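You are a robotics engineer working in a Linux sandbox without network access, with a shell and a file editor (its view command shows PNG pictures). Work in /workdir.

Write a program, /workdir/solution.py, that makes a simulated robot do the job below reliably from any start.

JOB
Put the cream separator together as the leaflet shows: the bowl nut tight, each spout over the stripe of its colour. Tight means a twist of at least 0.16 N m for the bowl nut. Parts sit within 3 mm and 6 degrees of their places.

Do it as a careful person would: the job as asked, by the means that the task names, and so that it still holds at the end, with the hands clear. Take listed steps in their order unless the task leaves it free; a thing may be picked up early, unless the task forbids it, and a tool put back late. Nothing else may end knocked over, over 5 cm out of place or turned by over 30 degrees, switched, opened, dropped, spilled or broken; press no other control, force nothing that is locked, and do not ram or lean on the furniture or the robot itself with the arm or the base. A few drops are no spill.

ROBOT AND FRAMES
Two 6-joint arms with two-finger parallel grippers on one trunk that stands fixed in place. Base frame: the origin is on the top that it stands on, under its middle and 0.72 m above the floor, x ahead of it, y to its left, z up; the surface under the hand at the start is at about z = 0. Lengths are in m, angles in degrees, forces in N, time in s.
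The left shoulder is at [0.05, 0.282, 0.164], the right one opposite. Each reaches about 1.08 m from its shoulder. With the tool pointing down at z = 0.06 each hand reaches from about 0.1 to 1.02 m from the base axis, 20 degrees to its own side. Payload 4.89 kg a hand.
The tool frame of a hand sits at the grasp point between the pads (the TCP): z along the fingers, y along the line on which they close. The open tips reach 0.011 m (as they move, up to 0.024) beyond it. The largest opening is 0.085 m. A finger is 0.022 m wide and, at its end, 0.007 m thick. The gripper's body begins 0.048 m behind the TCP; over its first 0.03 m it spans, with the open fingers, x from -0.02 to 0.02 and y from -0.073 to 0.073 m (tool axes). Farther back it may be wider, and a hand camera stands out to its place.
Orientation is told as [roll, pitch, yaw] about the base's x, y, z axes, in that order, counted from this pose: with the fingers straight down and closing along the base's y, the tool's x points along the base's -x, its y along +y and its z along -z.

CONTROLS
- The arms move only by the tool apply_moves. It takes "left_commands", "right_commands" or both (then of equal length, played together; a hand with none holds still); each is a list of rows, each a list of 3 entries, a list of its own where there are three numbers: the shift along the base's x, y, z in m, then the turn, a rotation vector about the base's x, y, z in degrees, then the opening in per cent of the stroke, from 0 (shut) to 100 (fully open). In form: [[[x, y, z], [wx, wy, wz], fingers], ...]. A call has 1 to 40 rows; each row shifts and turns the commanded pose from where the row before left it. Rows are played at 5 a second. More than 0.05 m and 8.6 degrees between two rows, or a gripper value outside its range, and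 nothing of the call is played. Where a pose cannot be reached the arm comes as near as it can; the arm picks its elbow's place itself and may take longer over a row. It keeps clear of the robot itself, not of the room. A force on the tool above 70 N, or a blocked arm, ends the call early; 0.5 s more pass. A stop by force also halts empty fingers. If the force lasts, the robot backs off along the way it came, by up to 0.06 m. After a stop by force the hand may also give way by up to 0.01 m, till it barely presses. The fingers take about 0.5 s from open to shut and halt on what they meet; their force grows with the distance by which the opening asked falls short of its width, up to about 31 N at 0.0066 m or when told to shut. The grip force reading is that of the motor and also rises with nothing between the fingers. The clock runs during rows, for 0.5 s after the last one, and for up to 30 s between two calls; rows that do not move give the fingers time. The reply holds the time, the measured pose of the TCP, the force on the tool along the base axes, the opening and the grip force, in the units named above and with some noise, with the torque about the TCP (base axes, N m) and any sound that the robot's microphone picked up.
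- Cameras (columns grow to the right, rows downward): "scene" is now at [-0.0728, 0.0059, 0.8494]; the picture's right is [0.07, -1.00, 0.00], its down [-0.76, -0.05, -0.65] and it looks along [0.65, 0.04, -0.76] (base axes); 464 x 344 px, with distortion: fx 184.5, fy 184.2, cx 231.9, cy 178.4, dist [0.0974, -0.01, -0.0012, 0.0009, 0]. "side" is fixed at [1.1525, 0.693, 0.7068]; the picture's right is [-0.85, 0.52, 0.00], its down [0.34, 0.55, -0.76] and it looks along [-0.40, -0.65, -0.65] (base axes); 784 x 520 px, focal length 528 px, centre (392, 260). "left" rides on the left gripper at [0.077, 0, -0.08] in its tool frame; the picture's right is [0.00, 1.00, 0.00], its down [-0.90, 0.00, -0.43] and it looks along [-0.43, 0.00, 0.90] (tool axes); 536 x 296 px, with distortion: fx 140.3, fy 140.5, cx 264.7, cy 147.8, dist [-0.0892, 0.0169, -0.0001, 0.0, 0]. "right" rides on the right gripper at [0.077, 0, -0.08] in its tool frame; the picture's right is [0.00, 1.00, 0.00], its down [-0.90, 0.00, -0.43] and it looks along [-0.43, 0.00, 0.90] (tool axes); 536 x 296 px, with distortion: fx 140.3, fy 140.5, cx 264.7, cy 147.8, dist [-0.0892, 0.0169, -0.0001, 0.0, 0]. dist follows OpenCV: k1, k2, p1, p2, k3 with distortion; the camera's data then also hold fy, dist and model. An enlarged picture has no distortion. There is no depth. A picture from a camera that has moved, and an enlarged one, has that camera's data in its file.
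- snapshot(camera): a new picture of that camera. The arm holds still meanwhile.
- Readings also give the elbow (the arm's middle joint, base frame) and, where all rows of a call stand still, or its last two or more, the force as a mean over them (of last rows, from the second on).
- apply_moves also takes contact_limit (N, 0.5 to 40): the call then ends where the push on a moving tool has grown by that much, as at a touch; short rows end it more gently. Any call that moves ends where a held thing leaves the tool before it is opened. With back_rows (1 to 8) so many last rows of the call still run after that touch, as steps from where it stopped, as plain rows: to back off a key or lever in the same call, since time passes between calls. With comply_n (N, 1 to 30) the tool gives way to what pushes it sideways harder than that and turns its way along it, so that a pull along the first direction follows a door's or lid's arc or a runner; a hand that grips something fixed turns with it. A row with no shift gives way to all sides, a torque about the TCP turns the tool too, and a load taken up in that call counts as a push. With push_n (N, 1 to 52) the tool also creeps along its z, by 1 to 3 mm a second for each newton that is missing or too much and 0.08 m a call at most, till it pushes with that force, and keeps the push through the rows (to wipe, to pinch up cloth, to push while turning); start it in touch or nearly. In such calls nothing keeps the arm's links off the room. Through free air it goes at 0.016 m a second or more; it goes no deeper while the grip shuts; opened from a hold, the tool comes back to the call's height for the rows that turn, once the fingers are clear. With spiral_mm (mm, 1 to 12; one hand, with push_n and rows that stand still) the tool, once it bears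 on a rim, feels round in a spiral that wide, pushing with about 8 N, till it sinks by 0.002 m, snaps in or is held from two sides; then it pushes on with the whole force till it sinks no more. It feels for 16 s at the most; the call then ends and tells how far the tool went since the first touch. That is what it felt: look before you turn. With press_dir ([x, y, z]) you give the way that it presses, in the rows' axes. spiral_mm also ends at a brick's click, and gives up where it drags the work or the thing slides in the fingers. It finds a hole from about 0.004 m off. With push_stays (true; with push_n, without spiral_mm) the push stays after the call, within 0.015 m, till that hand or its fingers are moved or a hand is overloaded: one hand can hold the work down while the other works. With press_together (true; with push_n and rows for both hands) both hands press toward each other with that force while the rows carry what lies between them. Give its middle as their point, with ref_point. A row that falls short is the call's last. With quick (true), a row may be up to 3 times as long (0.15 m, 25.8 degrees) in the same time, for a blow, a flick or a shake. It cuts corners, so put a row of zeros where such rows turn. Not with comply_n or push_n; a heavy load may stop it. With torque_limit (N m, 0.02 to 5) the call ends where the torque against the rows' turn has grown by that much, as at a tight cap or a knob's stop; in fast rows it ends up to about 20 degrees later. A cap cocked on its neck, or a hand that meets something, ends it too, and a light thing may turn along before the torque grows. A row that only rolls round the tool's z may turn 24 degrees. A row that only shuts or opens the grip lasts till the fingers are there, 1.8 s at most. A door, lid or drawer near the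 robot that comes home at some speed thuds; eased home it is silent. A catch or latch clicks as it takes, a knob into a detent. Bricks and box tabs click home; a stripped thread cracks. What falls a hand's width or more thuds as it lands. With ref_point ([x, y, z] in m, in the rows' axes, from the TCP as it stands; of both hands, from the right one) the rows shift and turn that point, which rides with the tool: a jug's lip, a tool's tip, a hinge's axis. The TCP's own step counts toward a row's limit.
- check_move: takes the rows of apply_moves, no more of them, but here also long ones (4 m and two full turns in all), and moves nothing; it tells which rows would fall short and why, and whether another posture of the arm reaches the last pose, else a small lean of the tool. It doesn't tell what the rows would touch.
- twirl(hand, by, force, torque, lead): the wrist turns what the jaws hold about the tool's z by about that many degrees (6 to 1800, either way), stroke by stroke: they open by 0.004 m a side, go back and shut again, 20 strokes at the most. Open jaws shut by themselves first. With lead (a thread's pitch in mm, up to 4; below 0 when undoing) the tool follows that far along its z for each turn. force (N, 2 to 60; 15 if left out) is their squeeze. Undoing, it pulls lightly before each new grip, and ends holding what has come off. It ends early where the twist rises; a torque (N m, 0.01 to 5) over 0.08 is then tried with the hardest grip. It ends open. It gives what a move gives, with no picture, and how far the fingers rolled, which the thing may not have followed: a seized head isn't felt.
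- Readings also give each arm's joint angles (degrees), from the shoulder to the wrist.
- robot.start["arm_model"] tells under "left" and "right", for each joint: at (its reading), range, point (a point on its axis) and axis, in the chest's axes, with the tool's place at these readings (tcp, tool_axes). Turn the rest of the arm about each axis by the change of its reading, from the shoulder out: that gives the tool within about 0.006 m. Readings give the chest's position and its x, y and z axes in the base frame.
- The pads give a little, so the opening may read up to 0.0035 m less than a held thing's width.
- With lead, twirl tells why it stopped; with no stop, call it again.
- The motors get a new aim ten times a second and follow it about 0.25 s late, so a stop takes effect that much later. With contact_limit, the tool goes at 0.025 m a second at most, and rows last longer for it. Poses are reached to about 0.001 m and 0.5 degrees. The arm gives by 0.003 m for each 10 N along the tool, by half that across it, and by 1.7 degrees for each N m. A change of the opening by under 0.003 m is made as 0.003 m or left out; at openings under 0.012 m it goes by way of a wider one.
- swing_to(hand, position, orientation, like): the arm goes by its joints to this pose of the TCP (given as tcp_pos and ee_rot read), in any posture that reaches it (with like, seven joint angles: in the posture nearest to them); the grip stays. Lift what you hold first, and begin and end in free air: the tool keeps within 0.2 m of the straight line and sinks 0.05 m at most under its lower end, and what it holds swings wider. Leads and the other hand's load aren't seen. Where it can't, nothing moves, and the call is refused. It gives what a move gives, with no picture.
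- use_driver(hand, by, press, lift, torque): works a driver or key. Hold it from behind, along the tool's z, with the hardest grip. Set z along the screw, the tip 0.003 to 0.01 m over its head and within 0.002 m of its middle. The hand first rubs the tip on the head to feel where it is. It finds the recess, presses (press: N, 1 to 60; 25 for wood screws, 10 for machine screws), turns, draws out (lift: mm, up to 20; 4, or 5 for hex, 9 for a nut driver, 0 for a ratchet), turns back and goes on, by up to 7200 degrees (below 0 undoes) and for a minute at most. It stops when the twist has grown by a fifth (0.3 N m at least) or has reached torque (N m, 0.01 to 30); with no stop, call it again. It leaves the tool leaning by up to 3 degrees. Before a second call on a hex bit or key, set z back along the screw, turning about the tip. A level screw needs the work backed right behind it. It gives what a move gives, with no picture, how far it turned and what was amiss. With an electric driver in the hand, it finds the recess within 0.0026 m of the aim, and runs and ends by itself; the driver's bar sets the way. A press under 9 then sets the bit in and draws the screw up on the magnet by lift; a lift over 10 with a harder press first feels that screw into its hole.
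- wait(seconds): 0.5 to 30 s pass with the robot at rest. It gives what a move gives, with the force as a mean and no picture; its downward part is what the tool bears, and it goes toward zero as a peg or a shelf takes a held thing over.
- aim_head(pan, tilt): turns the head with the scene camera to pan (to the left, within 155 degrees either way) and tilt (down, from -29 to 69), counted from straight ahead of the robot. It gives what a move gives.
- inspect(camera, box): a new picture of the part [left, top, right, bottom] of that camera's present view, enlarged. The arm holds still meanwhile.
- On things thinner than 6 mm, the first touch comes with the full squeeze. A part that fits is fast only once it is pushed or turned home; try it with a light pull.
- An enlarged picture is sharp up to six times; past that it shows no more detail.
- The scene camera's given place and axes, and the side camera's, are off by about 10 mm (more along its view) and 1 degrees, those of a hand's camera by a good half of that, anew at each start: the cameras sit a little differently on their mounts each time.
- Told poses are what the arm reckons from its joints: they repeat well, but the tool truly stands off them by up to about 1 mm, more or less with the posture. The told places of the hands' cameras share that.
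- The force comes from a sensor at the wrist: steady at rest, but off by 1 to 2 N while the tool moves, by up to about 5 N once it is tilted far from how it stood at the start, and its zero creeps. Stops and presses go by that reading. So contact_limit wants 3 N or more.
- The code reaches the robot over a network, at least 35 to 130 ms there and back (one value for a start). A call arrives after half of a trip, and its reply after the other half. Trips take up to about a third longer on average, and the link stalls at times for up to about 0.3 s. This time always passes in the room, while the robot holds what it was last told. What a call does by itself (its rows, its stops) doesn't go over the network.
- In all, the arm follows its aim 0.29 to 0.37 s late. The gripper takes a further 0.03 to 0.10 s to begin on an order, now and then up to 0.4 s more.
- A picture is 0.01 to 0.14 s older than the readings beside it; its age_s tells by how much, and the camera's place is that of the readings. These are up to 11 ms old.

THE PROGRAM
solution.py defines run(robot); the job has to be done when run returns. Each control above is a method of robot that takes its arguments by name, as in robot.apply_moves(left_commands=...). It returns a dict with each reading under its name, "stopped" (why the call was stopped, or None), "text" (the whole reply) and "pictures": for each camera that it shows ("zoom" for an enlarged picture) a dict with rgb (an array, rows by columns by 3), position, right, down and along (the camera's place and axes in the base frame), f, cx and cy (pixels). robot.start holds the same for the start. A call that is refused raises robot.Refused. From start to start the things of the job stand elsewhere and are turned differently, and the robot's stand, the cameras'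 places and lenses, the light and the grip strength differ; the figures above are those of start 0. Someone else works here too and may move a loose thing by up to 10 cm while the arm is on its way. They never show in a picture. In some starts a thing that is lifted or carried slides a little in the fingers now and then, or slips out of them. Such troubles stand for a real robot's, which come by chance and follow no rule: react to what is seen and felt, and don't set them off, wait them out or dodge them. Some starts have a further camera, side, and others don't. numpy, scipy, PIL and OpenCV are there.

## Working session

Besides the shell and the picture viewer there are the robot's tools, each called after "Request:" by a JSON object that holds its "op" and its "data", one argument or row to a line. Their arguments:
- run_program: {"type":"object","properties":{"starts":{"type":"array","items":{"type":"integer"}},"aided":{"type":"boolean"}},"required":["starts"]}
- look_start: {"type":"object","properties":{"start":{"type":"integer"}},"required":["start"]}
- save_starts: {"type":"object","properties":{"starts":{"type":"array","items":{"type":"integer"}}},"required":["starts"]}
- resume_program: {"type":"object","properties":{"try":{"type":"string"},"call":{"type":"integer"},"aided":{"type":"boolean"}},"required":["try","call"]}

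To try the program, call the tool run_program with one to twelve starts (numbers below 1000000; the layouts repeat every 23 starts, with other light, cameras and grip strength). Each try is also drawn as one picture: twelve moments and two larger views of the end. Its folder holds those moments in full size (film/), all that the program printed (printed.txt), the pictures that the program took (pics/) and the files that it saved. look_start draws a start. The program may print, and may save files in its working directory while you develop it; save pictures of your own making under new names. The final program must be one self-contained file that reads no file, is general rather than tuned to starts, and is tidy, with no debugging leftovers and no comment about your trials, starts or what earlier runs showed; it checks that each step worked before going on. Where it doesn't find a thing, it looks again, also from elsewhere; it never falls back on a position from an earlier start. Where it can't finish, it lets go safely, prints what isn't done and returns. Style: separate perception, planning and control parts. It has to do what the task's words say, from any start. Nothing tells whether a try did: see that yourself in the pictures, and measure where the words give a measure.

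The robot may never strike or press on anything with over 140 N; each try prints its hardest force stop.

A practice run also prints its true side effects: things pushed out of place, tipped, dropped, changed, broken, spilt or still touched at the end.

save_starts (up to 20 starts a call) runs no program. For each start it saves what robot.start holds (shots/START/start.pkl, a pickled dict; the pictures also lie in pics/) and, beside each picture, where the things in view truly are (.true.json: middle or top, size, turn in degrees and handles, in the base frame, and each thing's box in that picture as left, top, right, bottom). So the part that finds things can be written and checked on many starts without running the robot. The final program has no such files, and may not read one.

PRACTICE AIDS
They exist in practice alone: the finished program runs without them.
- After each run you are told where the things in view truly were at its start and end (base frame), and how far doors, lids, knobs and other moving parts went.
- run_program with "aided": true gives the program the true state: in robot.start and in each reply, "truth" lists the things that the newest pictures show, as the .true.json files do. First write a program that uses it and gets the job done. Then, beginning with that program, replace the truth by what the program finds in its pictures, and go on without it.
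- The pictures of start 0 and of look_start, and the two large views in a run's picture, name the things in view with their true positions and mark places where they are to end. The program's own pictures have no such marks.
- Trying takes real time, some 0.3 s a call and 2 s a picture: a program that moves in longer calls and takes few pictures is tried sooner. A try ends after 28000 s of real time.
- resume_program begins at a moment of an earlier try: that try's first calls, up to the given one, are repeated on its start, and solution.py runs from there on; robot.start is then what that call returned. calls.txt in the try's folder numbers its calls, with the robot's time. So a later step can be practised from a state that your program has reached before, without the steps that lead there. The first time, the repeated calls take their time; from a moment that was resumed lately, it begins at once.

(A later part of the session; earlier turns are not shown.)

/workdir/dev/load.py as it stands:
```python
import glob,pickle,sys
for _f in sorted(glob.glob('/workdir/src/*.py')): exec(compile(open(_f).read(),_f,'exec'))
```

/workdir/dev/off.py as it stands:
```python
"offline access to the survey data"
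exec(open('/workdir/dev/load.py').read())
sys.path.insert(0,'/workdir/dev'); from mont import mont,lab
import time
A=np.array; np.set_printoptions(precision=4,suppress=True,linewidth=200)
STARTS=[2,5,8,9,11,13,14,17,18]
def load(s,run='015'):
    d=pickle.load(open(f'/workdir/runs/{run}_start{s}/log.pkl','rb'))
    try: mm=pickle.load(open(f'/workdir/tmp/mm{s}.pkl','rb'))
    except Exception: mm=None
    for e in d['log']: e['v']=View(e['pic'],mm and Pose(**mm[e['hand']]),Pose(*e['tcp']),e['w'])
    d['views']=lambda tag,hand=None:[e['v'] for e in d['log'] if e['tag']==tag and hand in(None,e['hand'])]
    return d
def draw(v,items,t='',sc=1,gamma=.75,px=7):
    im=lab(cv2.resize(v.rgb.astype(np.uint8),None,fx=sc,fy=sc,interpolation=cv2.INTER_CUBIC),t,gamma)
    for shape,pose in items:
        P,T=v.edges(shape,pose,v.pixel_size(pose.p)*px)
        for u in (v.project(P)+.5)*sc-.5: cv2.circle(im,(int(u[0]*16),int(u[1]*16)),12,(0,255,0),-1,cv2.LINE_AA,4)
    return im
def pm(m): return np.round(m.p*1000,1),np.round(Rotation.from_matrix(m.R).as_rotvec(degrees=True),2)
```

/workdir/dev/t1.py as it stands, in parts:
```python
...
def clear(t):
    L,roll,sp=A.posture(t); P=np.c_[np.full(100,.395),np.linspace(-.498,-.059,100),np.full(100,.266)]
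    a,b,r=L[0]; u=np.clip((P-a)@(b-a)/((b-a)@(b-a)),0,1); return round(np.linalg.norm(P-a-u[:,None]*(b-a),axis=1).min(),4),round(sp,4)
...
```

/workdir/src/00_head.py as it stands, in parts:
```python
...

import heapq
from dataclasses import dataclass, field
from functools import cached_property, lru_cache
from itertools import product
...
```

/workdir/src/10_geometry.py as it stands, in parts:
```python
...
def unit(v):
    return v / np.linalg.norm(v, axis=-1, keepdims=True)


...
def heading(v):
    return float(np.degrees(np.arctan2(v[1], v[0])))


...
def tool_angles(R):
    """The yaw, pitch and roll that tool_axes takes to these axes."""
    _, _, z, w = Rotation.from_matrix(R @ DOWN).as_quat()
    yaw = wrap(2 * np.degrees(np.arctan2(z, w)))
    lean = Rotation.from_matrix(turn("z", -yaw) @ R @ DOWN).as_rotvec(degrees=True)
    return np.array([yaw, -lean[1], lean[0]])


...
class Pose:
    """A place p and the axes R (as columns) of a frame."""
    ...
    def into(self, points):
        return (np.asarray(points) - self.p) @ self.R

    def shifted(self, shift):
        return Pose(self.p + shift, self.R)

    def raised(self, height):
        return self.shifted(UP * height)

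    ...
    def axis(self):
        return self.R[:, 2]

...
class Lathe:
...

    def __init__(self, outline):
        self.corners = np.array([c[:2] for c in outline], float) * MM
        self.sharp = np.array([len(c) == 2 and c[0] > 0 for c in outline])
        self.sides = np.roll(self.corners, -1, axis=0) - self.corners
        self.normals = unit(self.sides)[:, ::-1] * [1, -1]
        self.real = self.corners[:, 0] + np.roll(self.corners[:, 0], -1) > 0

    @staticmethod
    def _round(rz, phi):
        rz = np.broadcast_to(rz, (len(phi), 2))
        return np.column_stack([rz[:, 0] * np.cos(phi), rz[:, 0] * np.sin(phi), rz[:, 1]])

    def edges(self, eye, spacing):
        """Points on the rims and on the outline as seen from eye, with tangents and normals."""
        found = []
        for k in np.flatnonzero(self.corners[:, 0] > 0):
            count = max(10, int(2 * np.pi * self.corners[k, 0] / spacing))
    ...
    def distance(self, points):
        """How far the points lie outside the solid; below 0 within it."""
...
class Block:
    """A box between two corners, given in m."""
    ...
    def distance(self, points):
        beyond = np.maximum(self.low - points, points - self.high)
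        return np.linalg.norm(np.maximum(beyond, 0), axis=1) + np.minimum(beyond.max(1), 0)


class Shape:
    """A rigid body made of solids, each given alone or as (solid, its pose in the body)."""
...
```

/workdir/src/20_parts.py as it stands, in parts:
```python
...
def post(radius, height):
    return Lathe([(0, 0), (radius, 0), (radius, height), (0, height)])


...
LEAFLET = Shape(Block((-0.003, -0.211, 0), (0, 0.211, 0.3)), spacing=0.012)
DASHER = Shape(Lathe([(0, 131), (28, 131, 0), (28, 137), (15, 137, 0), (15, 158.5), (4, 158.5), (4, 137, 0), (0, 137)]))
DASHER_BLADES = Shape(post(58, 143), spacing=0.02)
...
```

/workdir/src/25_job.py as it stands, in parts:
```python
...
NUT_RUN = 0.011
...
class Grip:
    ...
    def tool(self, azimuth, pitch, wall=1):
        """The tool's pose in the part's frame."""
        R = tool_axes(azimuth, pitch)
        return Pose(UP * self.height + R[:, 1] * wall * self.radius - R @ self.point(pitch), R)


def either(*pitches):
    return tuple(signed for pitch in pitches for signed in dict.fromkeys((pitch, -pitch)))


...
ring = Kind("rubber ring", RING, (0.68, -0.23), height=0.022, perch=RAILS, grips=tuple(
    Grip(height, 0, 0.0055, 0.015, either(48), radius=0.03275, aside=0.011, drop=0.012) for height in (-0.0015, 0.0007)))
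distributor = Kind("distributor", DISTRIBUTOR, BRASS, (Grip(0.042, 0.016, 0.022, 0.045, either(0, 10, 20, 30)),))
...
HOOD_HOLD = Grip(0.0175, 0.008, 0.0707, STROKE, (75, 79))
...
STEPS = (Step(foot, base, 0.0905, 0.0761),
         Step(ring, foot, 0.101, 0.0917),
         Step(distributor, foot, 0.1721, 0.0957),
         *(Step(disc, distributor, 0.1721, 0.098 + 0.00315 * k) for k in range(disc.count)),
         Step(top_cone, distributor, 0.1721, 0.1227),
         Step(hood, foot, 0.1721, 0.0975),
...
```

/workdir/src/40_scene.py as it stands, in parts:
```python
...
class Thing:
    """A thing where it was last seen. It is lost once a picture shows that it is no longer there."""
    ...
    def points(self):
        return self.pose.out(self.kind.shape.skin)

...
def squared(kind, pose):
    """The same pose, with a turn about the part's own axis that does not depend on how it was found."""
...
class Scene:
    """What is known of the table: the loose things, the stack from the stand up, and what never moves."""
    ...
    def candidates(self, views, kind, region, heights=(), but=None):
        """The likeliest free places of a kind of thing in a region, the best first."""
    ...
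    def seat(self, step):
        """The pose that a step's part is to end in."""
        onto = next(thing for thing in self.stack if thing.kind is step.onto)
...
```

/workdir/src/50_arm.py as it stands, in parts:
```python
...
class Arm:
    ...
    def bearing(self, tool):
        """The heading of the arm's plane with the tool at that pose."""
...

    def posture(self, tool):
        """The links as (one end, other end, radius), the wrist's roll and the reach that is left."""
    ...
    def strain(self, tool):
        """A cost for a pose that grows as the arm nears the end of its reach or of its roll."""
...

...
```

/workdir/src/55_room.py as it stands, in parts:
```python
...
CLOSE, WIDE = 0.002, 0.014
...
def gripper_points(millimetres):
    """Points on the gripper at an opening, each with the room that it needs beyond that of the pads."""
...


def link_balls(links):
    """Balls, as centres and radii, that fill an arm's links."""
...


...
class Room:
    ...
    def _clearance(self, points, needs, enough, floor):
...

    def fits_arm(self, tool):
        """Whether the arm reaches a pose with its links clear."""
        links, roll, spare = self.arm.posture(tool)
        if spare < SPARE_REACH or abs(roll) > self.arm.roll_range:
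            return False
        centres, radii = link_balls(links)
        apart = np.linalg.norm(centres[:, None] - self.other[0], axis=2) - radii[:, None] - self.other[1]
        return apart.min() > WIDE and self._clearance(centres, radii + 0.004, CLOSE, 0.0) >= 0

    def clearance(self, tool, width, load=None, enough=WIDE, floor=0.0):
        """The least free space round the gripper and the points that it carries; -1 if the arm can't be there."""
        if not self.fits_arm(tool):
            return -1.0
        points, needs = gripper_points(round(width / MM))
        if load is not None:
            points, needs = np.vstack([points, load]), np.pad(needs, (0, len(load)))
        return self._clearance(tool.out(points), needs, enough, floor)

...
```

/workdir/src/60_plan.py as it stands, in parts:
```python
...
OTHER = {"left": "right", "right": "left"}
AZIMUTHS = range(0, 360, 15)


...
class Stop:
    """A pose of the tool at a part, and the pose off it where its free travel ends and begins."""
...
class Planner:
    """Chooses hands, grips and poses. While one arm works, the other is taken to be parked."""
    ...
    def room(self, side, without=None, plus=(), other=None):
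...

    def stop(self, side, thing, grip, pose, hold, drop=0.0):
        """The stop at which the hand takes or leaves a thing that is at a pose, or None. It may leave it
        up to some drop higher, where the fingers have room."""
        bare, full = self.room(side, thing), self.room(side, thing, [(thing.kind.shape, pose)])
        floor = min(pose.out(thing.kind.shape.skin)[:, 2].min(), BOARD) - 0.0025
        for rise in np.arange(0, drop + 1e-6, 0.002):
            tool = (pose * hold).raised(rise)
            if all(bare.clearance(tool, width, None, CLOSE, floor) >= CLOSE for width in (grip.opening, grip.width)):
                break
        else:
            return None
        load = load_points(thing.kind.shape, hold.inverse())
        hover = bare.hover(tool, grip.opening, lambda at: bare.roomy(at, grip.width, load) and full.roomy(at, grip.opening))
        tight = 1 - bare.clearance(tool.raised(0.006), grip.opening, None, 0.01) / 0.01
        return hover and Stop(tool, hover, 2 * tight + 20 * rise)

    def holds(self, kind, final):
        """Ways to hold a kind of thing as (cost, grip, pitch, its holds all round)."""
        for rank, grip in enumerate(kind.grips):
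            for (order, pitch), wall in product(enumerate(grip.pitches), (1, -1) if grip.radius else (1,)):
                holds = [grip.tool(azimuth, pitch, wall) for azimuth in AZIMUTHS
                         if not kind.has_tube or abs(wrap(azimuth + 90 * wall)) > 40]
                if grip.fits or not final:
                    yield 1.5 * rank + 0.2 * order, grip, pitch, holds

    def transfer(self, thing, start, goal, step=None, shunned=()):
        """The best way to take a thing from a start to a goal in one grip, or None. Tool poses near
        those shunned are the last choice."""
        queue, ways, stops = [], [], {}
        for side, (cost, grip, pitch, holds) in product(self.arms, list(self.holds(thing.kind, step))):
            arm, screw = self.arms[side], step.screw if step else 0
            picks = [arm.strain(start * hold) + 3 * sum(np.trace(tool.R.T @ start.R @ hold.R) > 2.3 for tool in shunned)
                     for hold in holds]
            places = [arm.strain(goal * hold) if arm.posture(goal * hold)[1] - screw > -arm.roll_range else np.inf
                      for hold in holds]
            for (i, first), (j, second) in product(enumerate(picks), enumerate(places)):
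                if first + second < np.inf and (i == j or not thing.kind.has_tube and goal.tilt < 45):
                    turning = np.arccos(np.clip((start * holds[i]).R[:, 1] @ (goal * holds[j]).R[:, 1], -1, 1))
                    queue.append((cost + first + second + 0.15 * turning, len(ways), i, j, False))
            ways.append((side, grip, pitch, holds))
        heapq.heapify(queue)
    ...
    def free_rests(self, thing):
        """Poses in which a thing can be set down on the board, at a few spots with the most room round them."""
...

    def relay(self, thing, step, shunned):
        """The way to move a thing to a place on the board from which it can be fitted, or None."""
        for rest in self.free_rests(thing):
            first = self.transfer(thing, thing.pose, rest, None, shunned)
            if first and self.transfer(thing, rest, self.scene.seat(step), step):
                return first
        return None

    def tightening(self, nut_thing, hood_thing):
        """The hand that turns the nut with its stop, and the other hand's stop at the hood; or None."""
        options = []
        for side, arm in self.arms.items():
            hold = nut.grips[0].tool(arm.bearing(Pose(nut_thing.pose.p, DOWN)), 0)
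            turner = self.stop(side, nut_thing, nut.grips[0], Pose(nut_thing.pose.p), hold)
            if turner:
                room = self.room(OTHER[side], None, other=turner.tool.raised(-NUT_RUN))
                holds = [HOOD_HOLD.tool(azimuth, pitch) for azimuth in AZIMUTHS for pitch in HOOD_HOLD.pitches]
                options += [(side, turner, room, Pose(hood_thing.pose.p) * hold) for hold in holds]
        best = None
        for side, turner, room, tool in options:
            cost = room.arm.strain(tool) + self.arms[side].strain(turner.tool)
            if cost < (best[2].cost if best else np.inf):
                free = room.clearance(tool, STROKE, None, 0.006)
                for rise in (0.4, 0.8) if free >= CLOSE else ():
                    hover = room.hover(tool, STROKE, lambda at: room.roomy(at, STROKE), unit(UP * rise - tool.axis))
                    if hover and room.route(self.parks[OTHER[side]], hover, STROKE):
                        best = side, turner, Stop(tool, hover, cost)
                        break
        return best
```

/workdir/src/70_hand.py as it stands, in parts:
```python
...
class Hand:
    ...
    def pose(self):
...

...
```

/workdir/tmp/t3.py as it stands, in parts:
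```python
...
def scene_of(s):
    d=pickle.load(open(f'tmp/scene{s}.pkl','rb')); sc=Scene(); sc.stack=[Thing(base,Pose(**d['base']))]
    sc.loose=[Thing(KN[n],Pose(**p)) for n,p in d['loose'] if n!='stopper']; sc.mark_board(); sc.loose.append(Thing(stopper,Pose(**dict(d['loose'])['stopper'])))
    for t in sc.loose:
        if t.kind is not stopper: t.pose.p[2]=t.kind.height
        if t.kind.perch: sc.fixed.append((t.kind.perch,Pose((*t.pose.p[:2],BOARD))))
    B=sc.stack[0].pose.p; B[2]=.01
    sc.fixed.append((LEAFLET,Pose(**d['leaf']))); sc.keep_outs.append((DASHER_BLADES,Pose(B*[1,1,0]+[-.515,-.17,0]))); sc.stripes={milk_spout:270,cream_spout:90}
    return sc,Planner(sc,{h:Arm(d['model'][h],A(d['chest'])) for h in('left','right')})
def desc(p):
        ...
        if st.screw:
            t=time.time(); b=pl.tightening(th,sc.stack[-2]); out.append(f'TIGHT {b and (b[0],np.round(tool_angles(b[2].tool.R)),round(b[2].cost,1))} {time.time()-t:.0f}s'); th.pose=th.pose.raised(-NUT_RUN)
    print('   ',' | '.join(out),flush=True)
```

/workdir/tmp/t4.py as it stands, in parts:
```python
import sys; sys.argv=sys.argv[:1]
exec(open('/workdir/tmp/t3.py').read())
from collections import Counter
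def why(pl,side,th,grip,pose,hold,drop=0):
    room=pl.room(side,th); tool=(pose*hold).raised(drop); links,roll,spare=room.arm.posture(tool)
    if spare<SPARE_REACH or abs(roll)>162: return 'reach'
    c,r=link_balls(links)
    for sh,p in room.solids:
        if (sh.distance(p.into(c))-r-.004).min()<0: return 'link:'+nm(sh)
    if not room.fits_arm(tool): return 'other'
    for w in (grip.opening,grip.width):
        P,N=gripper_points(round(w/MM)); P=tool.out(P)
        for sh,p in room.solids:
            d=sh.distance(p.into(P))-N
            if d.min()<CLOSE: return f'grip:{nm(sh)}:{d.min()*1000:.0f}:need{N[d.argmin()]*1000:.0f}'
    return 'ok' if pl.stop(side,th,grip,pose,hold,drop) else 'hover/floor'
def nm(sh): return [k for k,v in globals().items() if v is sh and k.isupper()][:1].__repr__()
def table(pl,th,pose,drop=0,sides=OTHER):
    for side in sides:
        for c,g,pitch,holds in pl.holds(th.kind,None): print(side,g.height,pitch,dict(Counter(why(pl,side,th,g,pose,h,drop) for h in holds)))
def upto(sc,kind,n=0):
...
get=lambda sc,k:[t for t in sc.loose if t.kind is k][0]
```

View /workdir/tmp/a.png

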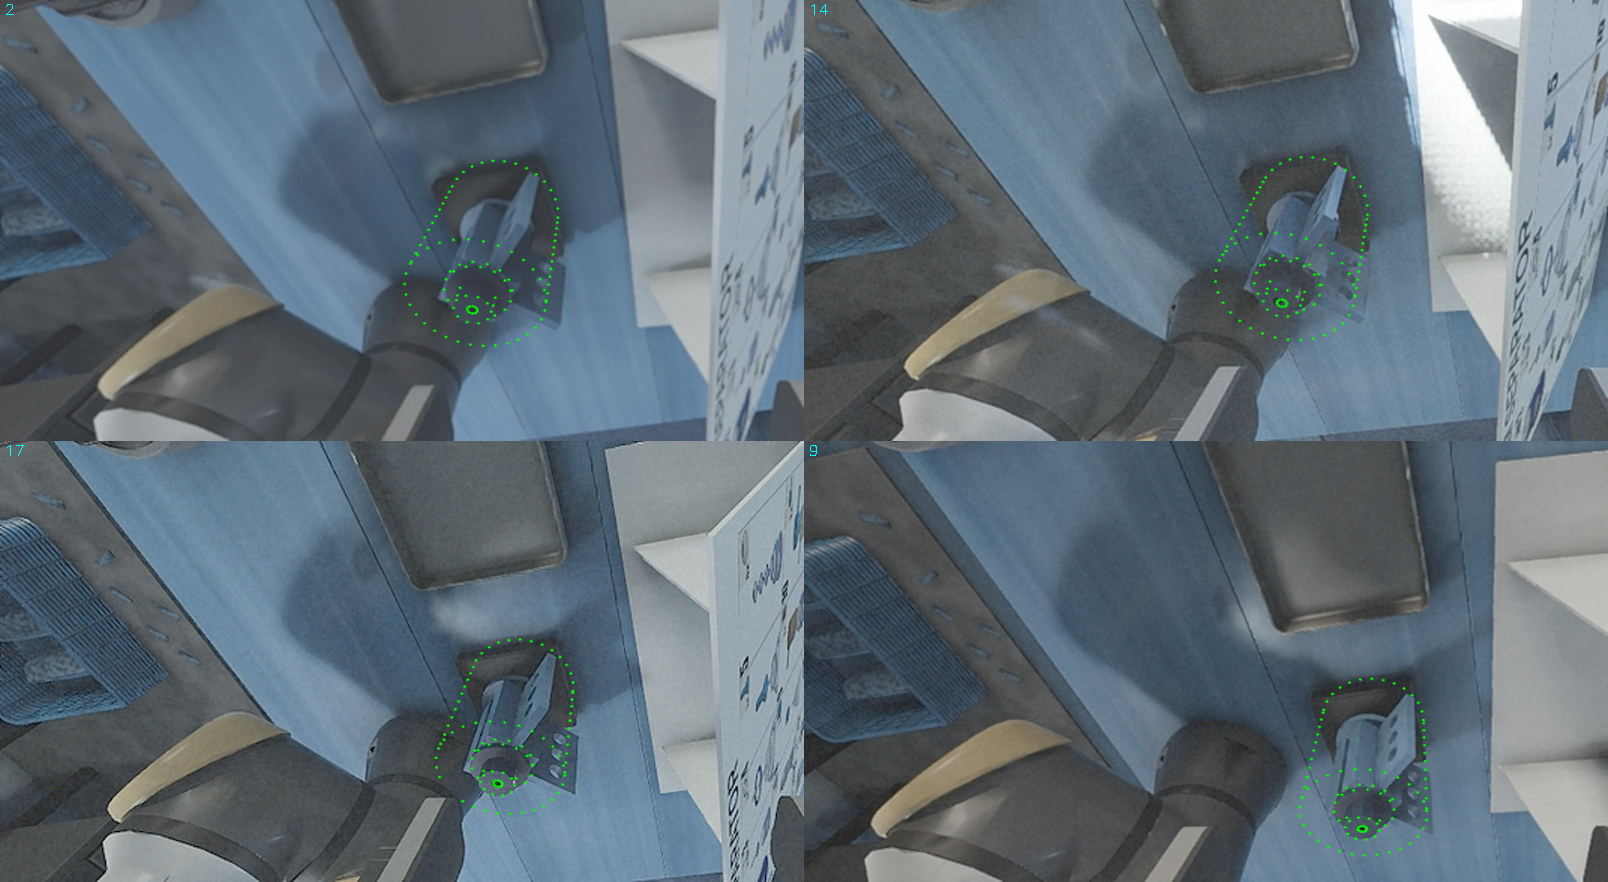

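```bash
cd /workdir
python3 - <<'E'
p='src/25_job.py'; s=open(p).read()
s=s.replace('either(48), radius=0.03275','either(48, 43), radius=0.03275')
open(p,'w').write(s)
p='src/55_room.py'; s=open(p).read()
s=s.replace('self._clearance(centres, radii + 0.004, CLOSE, 0.0) >= 0','self._clearance(centres, radii, CLOSE, 0.0) >= CLOSE')
open(p,'w').write(s)
p='src/40_scene.py'; s=open(p).read()
s+='''
    def part(self, step):
        """The loose thing that a step is to be done with, or None."""
        things = [thing for thing in self.loose if thing.kind is step.kind]
        return min(things, key=lambda thing: (thing.lost, gap(thing.pose.p, self.stack[0].pose.p)), default=None)

    def ahead(self, step):
        """The scene as it will be when a step's turn has come."""
        later = copy(self)
        later.stack = list(self.stack)
        for earlier in STEPS[len(self.stack) - 1:STEPS.index(step)]:
            later.loose = [thing for thing in later.loose if thing is not later.part(earlier)]
            later.stack.append(Thing(earlier.kind, later.seat(earlier)))
        return later
'''
open(p,'w').write(s)
p='src/00_head.py'; s=open(p).read()
s=s.replace('import heapq\n','import heapq\nfrom copy import copy\n')
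open(p,'w').write(s)
p='src/60_plan.py'; s=open(p).read()
s=s.replace('AZIMUTHS = range(0, 360, 15)\n','')
s=s.replace('''    def holds(self, kind, final):''','''    @staticmethod
    def holds(kind, final, spacing):''')
s=s.replace('for azimuth in AZIMUTHS\n','for azimuth in range(0, 360, spacing)\n')
s=s.replace('''        those shunned are the last choice."""
        queue, ways, stops = [], [], {}
        for side, (cost, grip, pitch, holds) in product(self.arms, list(self.holds(thing.kind, step))):''','''        those shunned are the last choice."""
        return self._transfer(thing, start, goal, step, shunned, 15) or self._transfer(thing, start, goal, step, shunned, 6)

    def _transfer(self, thing, start, goal, step, shunned, spacing):
        queue, ways, stops = [], [], {}
        for side, (cost, grip, pitch, holds) in product(self.arms, list(self.holds(thing.kind, step, spacing))):''')
s=s.replace('''    def relay(self, thing, step, shunned):
        """The way to move a thing to a place on the board from which it can be fitted, or None."""
        for rest in self.free_rests(thing):
            first = self.transfer(thing, thing.pose, rest, None, shunned)
            if first and self.transfer(thing, rest, self.scene.seat(step), step):
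                return first
        return None
''','''    def fitting(self, thing, step, shunned=(), start=None):
        """The way to take a thing to its seat in one grip when its step's turn has come, or None."""
        then = self.scene.ahead(step)
        return Planner(then, self.arms).transfer(thing, start or thing.pose, then.seat(step), step, shunned)

    def relay(self, thing, step, shunned=()):
        """The way to move a thing to a place on the board from which it can be fitted, or None."""
        for rest in self.free_rests(thing):
            first = self.transfer(thing, thing.pose, rest, None, shunned)
            if first and self.fitting(thing, step, start=rest):
                return first
        return None
''')
s=s.replace('for azimuth in AZIMUTHS for pitch in HOOD_HOLD','for azimuth in range(0, 360, 6) for pitch in HOOD_HOLD')
s=s.replace('''        tight = 1 - bare.clearance(tool.raised(0.006), grip.opening, None, 0.01) / 0.01
        return hover and Stop(tool, hover, 2 * tight + 20 * rise)''','''        tight = 2 - (bare.clearance(tool.raised(0.006), grip.opening, None, 0.01) + bare.arm_room(tool, 0.01)) / 0.01
        return hover and Stop(tool, hover, 2 * tight + 20 * rise)''')
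open(p,'w').write(s)
p='src/55_room.py'; s=open(p).read()
s=s.replace('''    def fits_arm(self, tool):
        """Whether the arm reaches a pose with its links clear."""
        links, roll, spare = self.arm.posture(tool)
        if spare < SPARE_REACH or abs(roll) > self.arm.roll_range:
            return False
        centres, radii = link_balls(links)
        apart = np.linalg.norm(centres[:, None] - self.other[0], axis=2) - radii[:, None] - self.other[1]
        return apart.min() > WIDE and self._clearance(centres, radii, CLOSE, 0.0) >= CLOSE
''','''    def arm_room(self, tool, enough=CLOSE):
        """The least free space round the arm's links; -1 if the arm can't be there."""
        links, roll, spare = self.arm.posture(tool)
        if spare < SPARE_REACH or abs(roll) > self.arm.roll_range:
            return -1.0
        centres, radii = link_balls(links)
        apart = np.linalg.norm(centres[:, None] - self.other[0], axis=2) - radii[:, None] - self.other[1]
        return self._clearance(centres, radii, enough, 0.0) if apart.min() > WIDE else -1.0
''').replace('if not self.fits_arm(tool):','if self.arm_room(tool) < CLOSE:')
open(p,'w').write(s)
p='src/20_parts.py'; s=open(p).read()
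s=s.replace('DASHER = Shape','LEAFLET_ROOM = Shape(Block((-0.008, -0.216, 0), (0.005, 0.216, 0.305)), spacing=0.1)\nDASHER = Shape',1)
open(p,'w').write(s)
p='tmp/t3.py'; s=open(p).read()
s=s.replace("sc.keep_outs.append((DASHER","sc.keep_outs.append((LEAFLET_ROOM,Pose(**d['leaf']))); sc.keep_outs.append((DASHER")
s=s.replace("th.pose=th.pose.raised(-NUT_RUN)\n","""th.pose=th.pose.raised(-NUT_RUN)
            t=time.time()
            for s2 in STEPS[len(sc.stack):]:
                x=sc.part(s2)
                if not pl.fitting(x,s2):
                    r=pl.relay(x,s2); out.append(f'EARLY {x.kind.name} {r and (desc(r),np.round(r.goal.p,2))}')
                    if r: x.pose=squared(x.kind,r.goal)
            out.append(f'ahead {time.time()-t:.0f}s')
""")
open(p,'w').write(s)
p='tmp/t4.py'; s=open(p).read()
s=s.replace('not room.fits_arm(tool)','room.arm_room(tool)<CLOSE').replace('-r-.004','-r-.002').replace('pl.holds(th.kind,None)','pl.holds(th.kind,None,15)')
open(p,'w').write(s)
E
(python3 tmp/t3.py  9 11 > tmp/o1.txt &  python3 tmp/t3.py 14 17 18 > tmp/o2.txt; wait); cat tmp/o1.txt tmp/o2.txt | sed 's/disc r y[-0-9>]* p-*[0-2]*0 c[0-9.,]* /d/g'
```

```text
start 9 [ 0.77  -0.209  0.01 ] parks [True, True]
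    foot r y0>0 p0 c0.0,0.0 0s | ring r y-90>-90 p-48 c0.5,1.7 6s | distributor r y-0>0 p10 c0.0,0.0 0s | d6s | d3s | d6s | d5s | d2s | d3s | d1s | d1s | cone r y0>0 p-0 c0.0,0.0 1s | hood r y0>0 p-0 c0.0,0.0 1s | nut r y135>90 p0 c0.0,0.0 0s | TIGHT ('right', array([-36.,  79.,  -0.]), np.float64(0.0)) 0s | EARLY yellow spout ('l y61>-30 p20 c0.0,0.0', array([0.86, 0.09, 0.01])) | EARLY float ('r y0>0 p20 c0.0,0.0', array([ 0.74, -0.36,  0.01])) | ahead 7s | spout r y59>-45 p-10 c0.0,0.6 7s | spout r y150>60 p-20 c0.0,0.0 0s | chamber r y60>60 p20 c0.0,0.0 1s | float r y45>45 p20 c0.0,0.0 1s | tank r y15>15 p10 c0.0,0.0 0s | stopper r y99>75 p-33>45 c0.0,0.0 1s
start 11 [ 0.721 -0.11   0.01 ] parks [True, True]
    foot r y15>15 p0 c0.0,0.0 0s | ring r y72>96 p-48 c0.8,1.7 6s | distributor r y15>15 p-0 c0.0,0.0 0s | d7s | d6s | d5s | d7s | disc r y-30>-30 p30 c0.0,0.2 6s | d6s | disc r y-60>-60 p30 c0.0,0.2 4s | disc r y-60>-60 p30 c1.4,0.2 5s | cone r y0>0 p-0 c0.0,0.0 1s | hood r y0>0 p0 c0.0,0.0 1s | nut r y15>15 p-0 c1.0,0.0 1s | TIGHT ('right', array([-30.,  79.,   0.]), np.float64(0.0)) 1s | ahead 3s | spout r y-27>75 p-10 c0.0,0.6 6s | spout l y60>60 p-20 c0.0,0.0 1s | chamber l y75>60 p-20 c0.0,0.0 0s | float l y-45>-45 p28 c0.0,0.0 0s | tank l y-30>-30 p10 c0.0,0.0 0s | stopper l y-121>-90 p-33>55 c0.0,0.0 1s
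start 14 [ 0.719 -0.109  0.01 ] parks [True, True]
    foot r y15>15 p0 c0.0,0.0 0s | ring r y75>105 p-48 c0.6,1.7 3s | distributor r y15>15 p10 c0.0,0.0 1s | d7s | d5s | d7s | d5s | disc r y-45>-45 p30 c0.0,0.2 5s | disc r y-75>-60 p30 c0.0,0.2 4s | disc r y-75>-60 p30 c0.2,0.2 4s | disc r y-60>-60 p30 c1.6,0.2 4s | cone r y0>0 p-0 c0.0,0.0 1s | hood r y0>0 p-0 c0.0,0.0 1s | nut r y15>15 p-0 c0.0,0.0 0s | TIGHT None 0s | ahead 3s | spout l y-56>45 p-20 c0.0,0.7 6s | spout l y-16>-15 p20 c0.0,0.0 1s | chamber l y75>60 p-20 c0.0,0.0 0s | float l y-45>-45 p28 c0.0,0.0 0s | tank l y-15>-15 p10 c0.0,0.0 0s | stopper r y37>45 p-26>45 c0.0,0.0 1s
start 17 [ 0.721 -0.16   0.01 ] parks [True, True]
    foot r y0>0 p0 c0.0,0.0 0s | ring r y75>90 p-48 c0.6,1.7 3s | distributor r y0>0 p-0 c0.0,0.0 0s | d8s | d5s | d7s | d7s | d6s | disc r y-75>-60 p30 c0.0,0.2 4s | disc r y-75>-60 p30 c0.1,0.2 5s | disc r y-60>-60 p30 c1.5,0.2 6s | cone r y0>0 p-0 c0.0,0.0 1s | hood r y0>0 p0 c0.0,0.0 1s | nut r y75>75 p-0 c0.0,0.0 0s | TIGHT ('right', array([-30.,  79.,   0.]), np.float64(0.0)) 1s | ahead 3s | spout r y60>-30 p-20 c0.0,0.7 8s | spout l y49>60 p-20 c0.0,0.0 1s | chamber l y90>75 p-20 c0.0,0.0 0s | float l y-45>-45 p28 c0.0,0.0 0s | tank r y30>30 p10 c0.0,0.0 0s | stopper r y128>75 p-51>45 c0.3,0.0 2s
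start 18 [ 0.77 -0.21  0.01] parks [True, True]
    foot r y0>0 p0 c0.0,0.0 0s | ring r y-90>-90 p-48 c0.5,1.7 8s | distributor r y0>0 p-0 c0.0,0.0 0s | d8s | d4s | d6s | d7s | d3s | d3s | d2s | d2s | cone r y0>0 p-0 c0.0,0.0 1s | hood r y0>0 p-0 c0.0,0.0 1s | nut r y30>30 p-0 c0.0,0.0 0s | TIGHT ('right', array([-24.,  79.,   0.]), np.float64(0.0)) 0s | EARLY float ('r y0>0 p20 c0.0,0.0', array([ 0.74, -0.36,  0.01])) | EARLY stopper None | ahead 17s | spout r y119>30 p-20 c0.0,0.7 6s | spout l y-55>-60 p20 c0.0,0.0 1s | chamber r y60>60 p20 c0.0,0.0 1s | float r y45>45 p20 c0.0,0.0 1s | tank r y15>15 p-0 c0.0,0.0 0s | stopper NONE 17s
```

```bash
cd /workdir && cat > tmp/t5.py <<'E'
exec(open('/workdir/tmp/t4.py').read())
sc,pl=scene_of(14); st=upto(sc,milk_spout); nt=sc.stack[-1]; nt.pose=nt.pose.raised(NUT_RUN); hd=sc.stack[-2]
for side,arm in pl.arms.items():
    hold = nut.grips[0].tool(arm.bearing(Pose(nt.pose.p, DOWN)), 0)
    turner = pl.stop(side, nt, nut.grips[0], Pose(nt.pose.p), hold)
    print(side,bool(turner))
    if not turner: continue
    room=pl.room(OTHER[side],None,other=turner.tool.raised(-NUT_RUN))
    for pitch in (79,75,70):
        res=[]
        for az in range(0,360,12):
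            tool=Pose(hd.pose.p)*HOOD_HOLD.tool(az,pitch)
            links,roll,spare=room.arm.posture(tool)
            if spare<SPARE_REACH or abs(roll)>162: continue
            c,r=link_balls(links); w=''
            if (c[:,2]-r-.002).min()<0: w='floor%.0f'%((c[:,2]-r-.002).min()*1000)
            for sh,p in room.solids:
                d=(sh.distance(p.into(c))-r-.002).min()
                if d<0: w+=' L'+nm(sh)[2:6]+'%.0f'%(d*1000)
            apart = (np.linalg.norm(c[:, None] - room.other[0], axis=2) - r[:, None] - room.other[1]).min()
            if apart<WIDE: w+=' other%.0f'%(apart*1000)
            P,N=gripper_points(85); P=tool.out(P)
            for sh,p in room.solids:
                d=(sh.distance(p.into(P))-N).min()
                if d<CLOSE: w+=' g'+nm(sh)[2:6]+'%.0f'%(d*1000)
            if 'LLEAF' not in w: res.append((az,w))
        print(' ',pitch,res)
sc,pl=scene_of(18); st=upto(sc,stopper); th=get(sc,stopper); print('stopper',th.pose.p,th.pose.axis); table(pl,th,th.pose,0)
E
python3 tmp/t5.py | cut -c1-400
```

```text
left True
  79 [(60, ''), (108, '')]
  75 [(60, ''), (108, ''), (120, '')]
  70 [(60, ' gTURN-2'), (72, ' gTURN-2'), (108, ' gTURN-2'), (120, ' gTURN-2'), (276, ' LTURN-67 other-17 gTURN-2'), (288, ' LTURN-50 other0 gTURN-2')]
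right True
  79 [(288, ' LTANK-44 LHOLD-15 LMILK-54'), (300, ' LTANK-7 LMILK-39'), (312, ' LMILK-21'), (324, ' LMILK-19')]
  75 [(276, ' LTANK-27 LMILK-44'), (288, ' LTANK-34 LMILK-41'), (300, ' LTANK-2 LMILK-33'), (312, ' LMILK-17'), (324, ' LMILK-16')]
  70 [(240, ' gTURN-2'), (276, ' LMILK-12 gTURN-2'), (288, ' LTANK-8 LMILK-19 gTURN-2'), (300, ' LMILK-14 gTURN-2'), (312, ' LMILK-5 gTURN-2'), (324, ' LMILK-5 gTURN-2')]
stopper [ 0.6513 -0.0464  0.0147] [ 0.8613 -0.4973  0.1045]
left 0.0725 45 {'reach': 24}
left 0.0725 -45 {'reach': 24}
left 0.0725 55 {'reach': 24}
left 0.0725 -55 {'reach': 24}
left 0.0725 35 {'reach': 24}
left 0.0725 -35 {'reach': 24}
left 0.0725 65 {'reach': 23, "link:['CREAM_SPOUT']": 1}
left 0.0725 -65 {'reach': 24}
left 0.0725 20 {'reach': 24}
left 0.0725 -20 {'reach': 24}
left 0.0725 90 {"grip:['CREAM_SPOUT']:1:need5": 1, 'hover/floor': 4, "link:['LEAFLET']": 2, 'reach': 15, 'link:[]': 1, "grip:['CREAM_SPOUT']:0:need5": 1}
left 0.0725 -90 {'reach': 21, 'link:[]': 1, 'hover/floor': 1, "link:['LEAFLET']": 1}
right 0.0725 45 {"link:['MILK_SPOUT']": 1, "link:['FOOT']": 1, "link:['BASE']": 3, 'reach': 17, "link:['PEG']": 1, "link:['CREAM_SPOUT']": 1}
right 0.0725 -45 {'reach': 19, "link:['CREAM_SPOUT']": 1, "link:['MILK_SPOUT']": 1, "link:['FOOT']": 1, "link:['BASE']": 1, "link:['PEG']": 1}
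right 0.0725 55 {"link:['MILK_SPOUT']": 1, "link:['FOOT']": 1, "link:['BASE']": 3, 'reach': 18, "link:['CREAM_SPOUT']": 1}
right 0.0725 -55 {'reach': 19, "link:['CREAM_SPOUT']": 1, "link:['MILK_SPOUT']": 1, "link:['FOOT']": 1, "link:['BASE']": 1, "link:['PEG']": 1}
right 0.0725 35 {"link:['HOOD']": 1, "link:['BASE']": 6, "link:['LEAFLET']": 1, 'reach': 16}
right 0.0725 -35 {'reach': 19, "link:['HOOD']": 1, "link:['BASE']": 3, "link:['LEAFLET']": 1}
right 0.0725 65 {"link:['CREAM_SPOUT']": 2, "link:['MILK_SPOUT']": 1, "link:['FOOT']": 1, "link:['BASE']": 2, 'reach': 17, "link:['LEAFLET']": 1}
right 0.0725 -65 {'reach': 17, "link:['LEAFLET']": 2, "link:['CREAM_SPOUT']": 2, "link:['MILK_SPOUT']": 1, "link:['FOOT']": 1, "link:['BASE']": 1}
right 0.0725 20 {'reach': 18, "link:['LEAFLET']": 6}
right 0.0725 -20 {'reach': 20, "link:['LEAFLET']": 4}
right 0.0725 90 {"link:['TANK']": 3, 'hover/floor': 1, "link:['LEAFLET']": 9, 'reach': 11}
right 0.0725 -90 {'reach': 11, "link:['LEAFLET']": 9, "link:['TANK']": 3, "grip:['HOOD']:1:need5": 1}
```

```bash
cd /workdir && cat > tmp/t5.py <<'E'
exec(open('/workdir/tmp/t4.py').read())
def blame(room,tool,w,load=None,margin=CLOSE):
    links,roll,spare=room.arm.posture(tool); o=[]
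    if spare<SPARE_REACH or abs(roll)>170: o.append(f'reach {spare:.3f} {roll:.0f}')
    c,r=link_balls(links)
    apart = (np.linalg.norm(c[:, None] - room.other[0], axis=2) - r[:, None] - room.other[1]).min()
    if apart<WIDE: o.append('other')
    P,N=gripper_points(round(w/MM)); P=tool.out(P)
    for sh,p in room.solids:
        d=(sh.distance(p.into(c))-r).min()
        if d<CLOSE: o.append('L'+nm(sh)+'%.0f'%(d*1000))
        d=(sh.distance(p.into(P))-N).min()
        if d<margin: o.append('g'+nm(sh)+'%.0f'%(d*1000))
    return o,round(float((P[:,2]-N).min()),4)
sc,pl=scene_of(14); st=upto(sc,milk_spout); nt=sc.stack[-1]; nt.pose=nt.pose.raised(NUT_RUN); hd=sc.stack[-2]
arm=pl.arms['left']; hold = nut.grips[0].tool(arm.bearing(Pose(nt.pose.p, DOWN)), 0); turner = pl.stop('left', nt, nut.grips[0], Pose(nt.pose.p), hold)
room=pl.room('right',None,other=turner.tool.raised(-NUT_RUN))
for az in (60,108,120):
    tool=Pose(hd.pose.p)*HOOD_HOLD.tool(az,75); print(az,room.arm.strain(tool))
    for rise in (.4,.8):
        print('  ',[blame(room,tool.shifted(unit(UP*rise-tool.axis)*f),STROKE)[0] for f in (.01,.02,.04,.06,.09,.12)])
sc,pl=scene_of(18); st=upto(sc,milk_spout); th=get(sc,stopper); room=pl.room('left',th)
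for p in (90,-90):
  for az in range(0,360,15):
    tool=th.pose*stopper.grips[1].tool(az,p)
    if tool.axis[2]<-.9: print(p,az,np.round(tool_angles(tool.R)),blame(room,tool,.04),blame(room,tool,.022),bool(pl.stop('left',th,stopper.grips[1],th.pose,stopper.grips[1].tool(az,p))))
print(th.points[:,2].min())
for rest in pl.free_rests(th): print(np.round(rest.p,2),round(heading(rest.axis)),bool(pl.transfer(th,th.pose,rest)),bool(pl.fitting(th,STEPS[-1],start=rest)))
E
python3 tmp/t5.py | cut -c1-400
```

```text
60 0.0006774060032597859
   [[], [], [], ["L['LEAFLET_ROOM']2"], ["L['LEAFLET_ROOM']-1"], ['reach -1.000 42', "L['LEAFLET_ROOM']-3", "L['DASHER_BLADES']1"]]
   [[], [], [], [], [], ['reach -1.000 38']]
108 0.5679265310000736
   [[], [], [], [], [], ["L['DASHER_BLADES']-0"]]
   [[], [], [], [], [], []]
120 0.7426490132993079
   [[], [], ["L['DASHER_BLADES']2"], ["L['LEAFLET_ROOM']-0", "L['DASHER_BLADES']-0"], ["L['LEAFLET']-8", "L['LEAFLET_ROOM']-14", "L['DASHER_BLADES']-4"], ["L['LEAFLET']-28", "L['LEAFLET_ROOM']-35", "L['DASHER_BLADES']-9"]]
   [[], [], [], ["L['DASHER_BLADES']1"], ["L['LEAFLET_ROOM']-3", "L['DASHER_BLADES']-2"], ["L['LEAFLET']-12", "L['LEAFLET_ROOM']-18", "L['DASHER_BLADES']-5"]]
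90 0 [-30.   6.  -0.] (["g['MILK_SPOUT']-4"], 0.0166) (["g['MILK_SPOUT']-4"], 0.0156) False
90 15 [-29.   6.  15.] (["g['MILK_SPOUT']-4"], 0.0097) (["g['MILK_SPOUT']-4"], 0.011) False
90 345 [-31.   6. -15.] (["g['MILK_SPOUT']-4"], 0.0097) (["g['MILK_SPOUT']-4"], 0.011) False
-90 165 [149.  -6.  15.] (['reach 0.128 173', "g['MILK_SPOUT']-4"], 0.0097) (['reach 0.128 173', "g['MILK_SPOUT']-4"], 0.011) False
-90 180 [150.  -6.   0.] (['reach 0.122 178', "g['MILK_SPOUT']-4"], 0.0166) (['reach 0.122 178', "g['MILK_SPOUT']-4"], 0.0156) False
-90 195 [151.  -6. -15.] (['reach 0.110 -177', "g['HOOD']1", "g['MILK_SPOUT']-4"], 0.0097) (['reach 0.110 -177', "g['HOOD']1", "g['MILK_SPOUT']-4"], 0.011) False
0.010371879518534969
[ 0.78 -0.36  0.02] 180 False False
[ 0.74 -0.4   0.02] 90 False False
[ 0.74 -0.32  0.02] -90 False True
[ 0.7  -0.36  0.02] 0 False False
[ 0.9  -0.33  0.02] 180 False False
[ 0.86 -0.37  0.02] 90 False False
[ 0.86 -0.29  0.02] -90 False True
[ 0.82 -0.33  0.02] 0 False False
[ 0.75 -0.12  0.02] 180 False True
[ 0.67 -0.12  0.02] 0 False False
[ 0.9  -0.12  0.02] 180 False False
[ 0.86 -0.16  0.02] 90 False True
[ 0.86 -0.08  0.02] -90 False False
[ 0.82 -0.12  0.02] 0 False False
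```

```bash
cd /workdir && cat > tmp/t5.py <<'E'
exec(open('/workdir/dev/off.py').read())
d=load(2)
for e in d['log']: print(e['tag'],e['hand'],np.round(e['tcp'][0],2),np.round(tool_angles(e['tcp'][1])),round(e['pic']['f']),end=' | ')
print()
REG=Block((.14,-.42,0),(.30,-.10,0))
for s in STARTS:
    d=load(s); V=d['views']('dasher'); B=A(d['B']); H=B*[1,1,0]+[-.515,-.17,0]
    for cal in (0,1):
        if not cal: keep=V[0].camera; V[0].camera=V[0].told
        else: V[0].camera=keep
        t=time.time(); C=Scene().candidates(V,dasher,REG)
        print(s,cal,[f'{f.support:.2f}/{gap(f.pose.p,H)*1000:.0f}' for f in C[:4]],round(time.time()-t,1),end='   ')
    print()
E
python3 tmp/t5.py; ls runs/015_start2 runs/015_start2/pics | head -30; head -12 runs/015_start2/calls.txt | cut -c1-200; df -h /workdir | tail -1; grep -h "ring" runs/00[78]_start0/printed.txt | head -12 | cut -c1-220
```

```text
dasher right [ 0.34 -0.15  0.38] [-100.   12.    0.] 314 | leaf right [ 0.62 -0.28  0.38] [165.  15.  -0.] 132 | survey right [ 0.64 -0.3   0.34] [-0.  5.  0.] 356 | survey right [ 0.64 -0.3   0.34] [-0.  5.  0.] 504 | survey right [ 0.84 -0.3   0.3 ] [-0. 20. -0.] 321 | survey right [ 0.64 -0.12  0.34] [-0.  5. -0.] 371 | survey right [ 0.64 -0.12  0.34] [-0.  5. -0.] 503 | survey right [ 0.84 -0.12  0.3 ] [-0. 20.  0.] 316 | survey left [0.64 0.06 0.34] [0. 5. 0.] 372 | survey left [0.64 0.06 0.34] [0. 5. 0.] 507 | survey left [0.84 0.06 0.3 ] [-0. 20.  0.] 319 | survey left [0.64 0.33 0.34] [-0.  5. -0.] 376 | survey left [0.64 0.33 0.34] [-0.  5. -0.] 507 | survey left [0.84 0.33 0.3 ] [-0. 20.  0.] 317 | cal left [ 0.7  -0.09  0.26] [-30.  12.  -2.] 385 | cal left [ 0.69 -0.13  0.16] [-150.   -0.    0.] 231 | cal left [ 0.75 -0.13  0.15] [-30.  -0.  -0.] 213 | cal left [ 0.72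 -0.08  0.16] [90. -0.  0.] 229 | cal left [ 0.71 -0.1   0.24] [130.  -0.  -0.] 356 | cal right [ 0.73 -0.11  0.26] [14. -0.  0.] 389 | cal right [ 0.71 -0.14  0.17] [-106.    0.   -0.] 229 | cal right [ 0.75 -0.1   0.16] [14. -0. -0.] 214 | cal right [ 0.7  -0.09  0.17] [134.  -0.   0.] 231 | cal right [ 0.71 -0.11  0.24] [174.  -0.  -0.] 360 | 
2 0 ['0.48/6', '0.26/57', '0.22/83', '0.20/48'] 0.2   2 1 ['0.46/2', '0.26/63', '0.25/49', '0.21/54'] 0.1   
5 0 ['0.34/18', '0.20/41', '0.19/89', '0.15/63'] 0.2   5 1 ['0.36/1', '0.18/54', '0.18/100', '0.15/56'] 0.1   
8 0 ['0.35/4', '0.16/95', '0.15/92', '0.15/47'] 0.2   8 1 ['0.36/1', '0.20/98', '0.20/102', '0.15/103'] 0.2   
9 0 ['0.47/9', '0.26/73', '0.20/48', '0.16/105'] 0.2   9 1 ['0.48/2', '0.25/79', '0.17/54', '0.16/172'] 0.1   
11 0 ['0.41/7', '0.19/108', '0.17/61', '0.14/120'] 0.2   11 1 ['0.43/3', '0.20/105', '0.18/62', '0.16/118'] 0.2   
13 0 ['0.43/8', '0.16/115', '0.15/87', '0.15/56'] 0.2   13 1 ['0.44/1', '0.17/54', '0.15/78', '0.15/113'] 0.2   
14 0 ['0.40/7', '0.24/64', '0.18/93', '0.16/88'] 0.2   14 1 ['0.37/4', '0.25/63', '0.20/105', '0.19/90'] 0.2   
17 0 ['0.52/9', '0.20/65', '0.20/122', '0.18/75'] 0.2   17 1 ['0.50/2', '0.26/70', '0.24/112', '0.21/55'] 0.2   
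18 0 ['0.53/11', '0.33/69', '0.18/78', '0.14/53'] 0.2   18 1 ['0.52/0', '0.30/77', '0.18/173', '0.15/103'] 0.2   
runs/015_start2:
calls.txt
film
film.png
log.pkl
pics
printed.txt
solution.py

runs/015_start2/pics:
000_left.json
000_left.png
000_right.json
000_right.png
000_scene.json
000_scene.png
000_side.json
000_side.png
001_left.json
001_left.png
002_right.json
002_right.png
008_zoom.json
008_zoom.png
011_zoom.json
011_zoom.png
014_zoom.json
014_zoom.png
015_zoom.json
015_zoom.png
1 0.1 s snapshot
2 0.2 s snapshot
3 1.2 s apply_moves
4 2.3 s apply_moves
5 4.2 s apply_moves
6 7.6 s apply_moves
7 7.7 s inspect
8 15.4 s apply_moves
9 15.4 s inspect
10 20.5 s apply_moves
11 20.6 s inspect
12 20.7 s inspect
/dev/vda        252G  2.2G   79G   3% /
   truth rubber ring [0.655, -0.39, 0.065] tilt 2 yaw 82.0 z [0.061, 0.069] [0.071, 0.071, 0.005]
   truth rubber ring [0.721, -0.016, 0.213] tilt 2 yaw 82.0 z [0.209, 0.217] [0.071, 0.071, 0.005]
   truth rubber ring [0.721, -0.016, 0.128] tilt 2 yaw 82.0 z [0.124, 0.132] [0.071, 0.071, 0.005]
ring bottom 0.1075250393494323
   truth rubber ring [0.721, -0.016, 0.11] tilt 2 yaw 82.0 z [0.106, 0.114] [0.071, 0.071, 0.005]
   truth rubber ring [0.721, -0.016, 0.107] tilt 4 yaw 82.0 z [0.101, 0.112] [0.071, 0.071, 0.005]
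   truth rubber ring [0.722, -0.012, 0.214] tilt 3 yaw 88.0 z [0.209, 0.218] [0.071, 0.071, 0.005]
   truth rubber ring [0.721, -0.012, 0.105] tilt 0 yaw 88.0 z [0.102, 0.107] [0.071, 0.071, 0.005]
   truth rubber ring [0.721, -0.011, 0.105] tilt 0 yaw 88.0 z [0.102, 0.107] [0.071, 0.071, 0.005]
```

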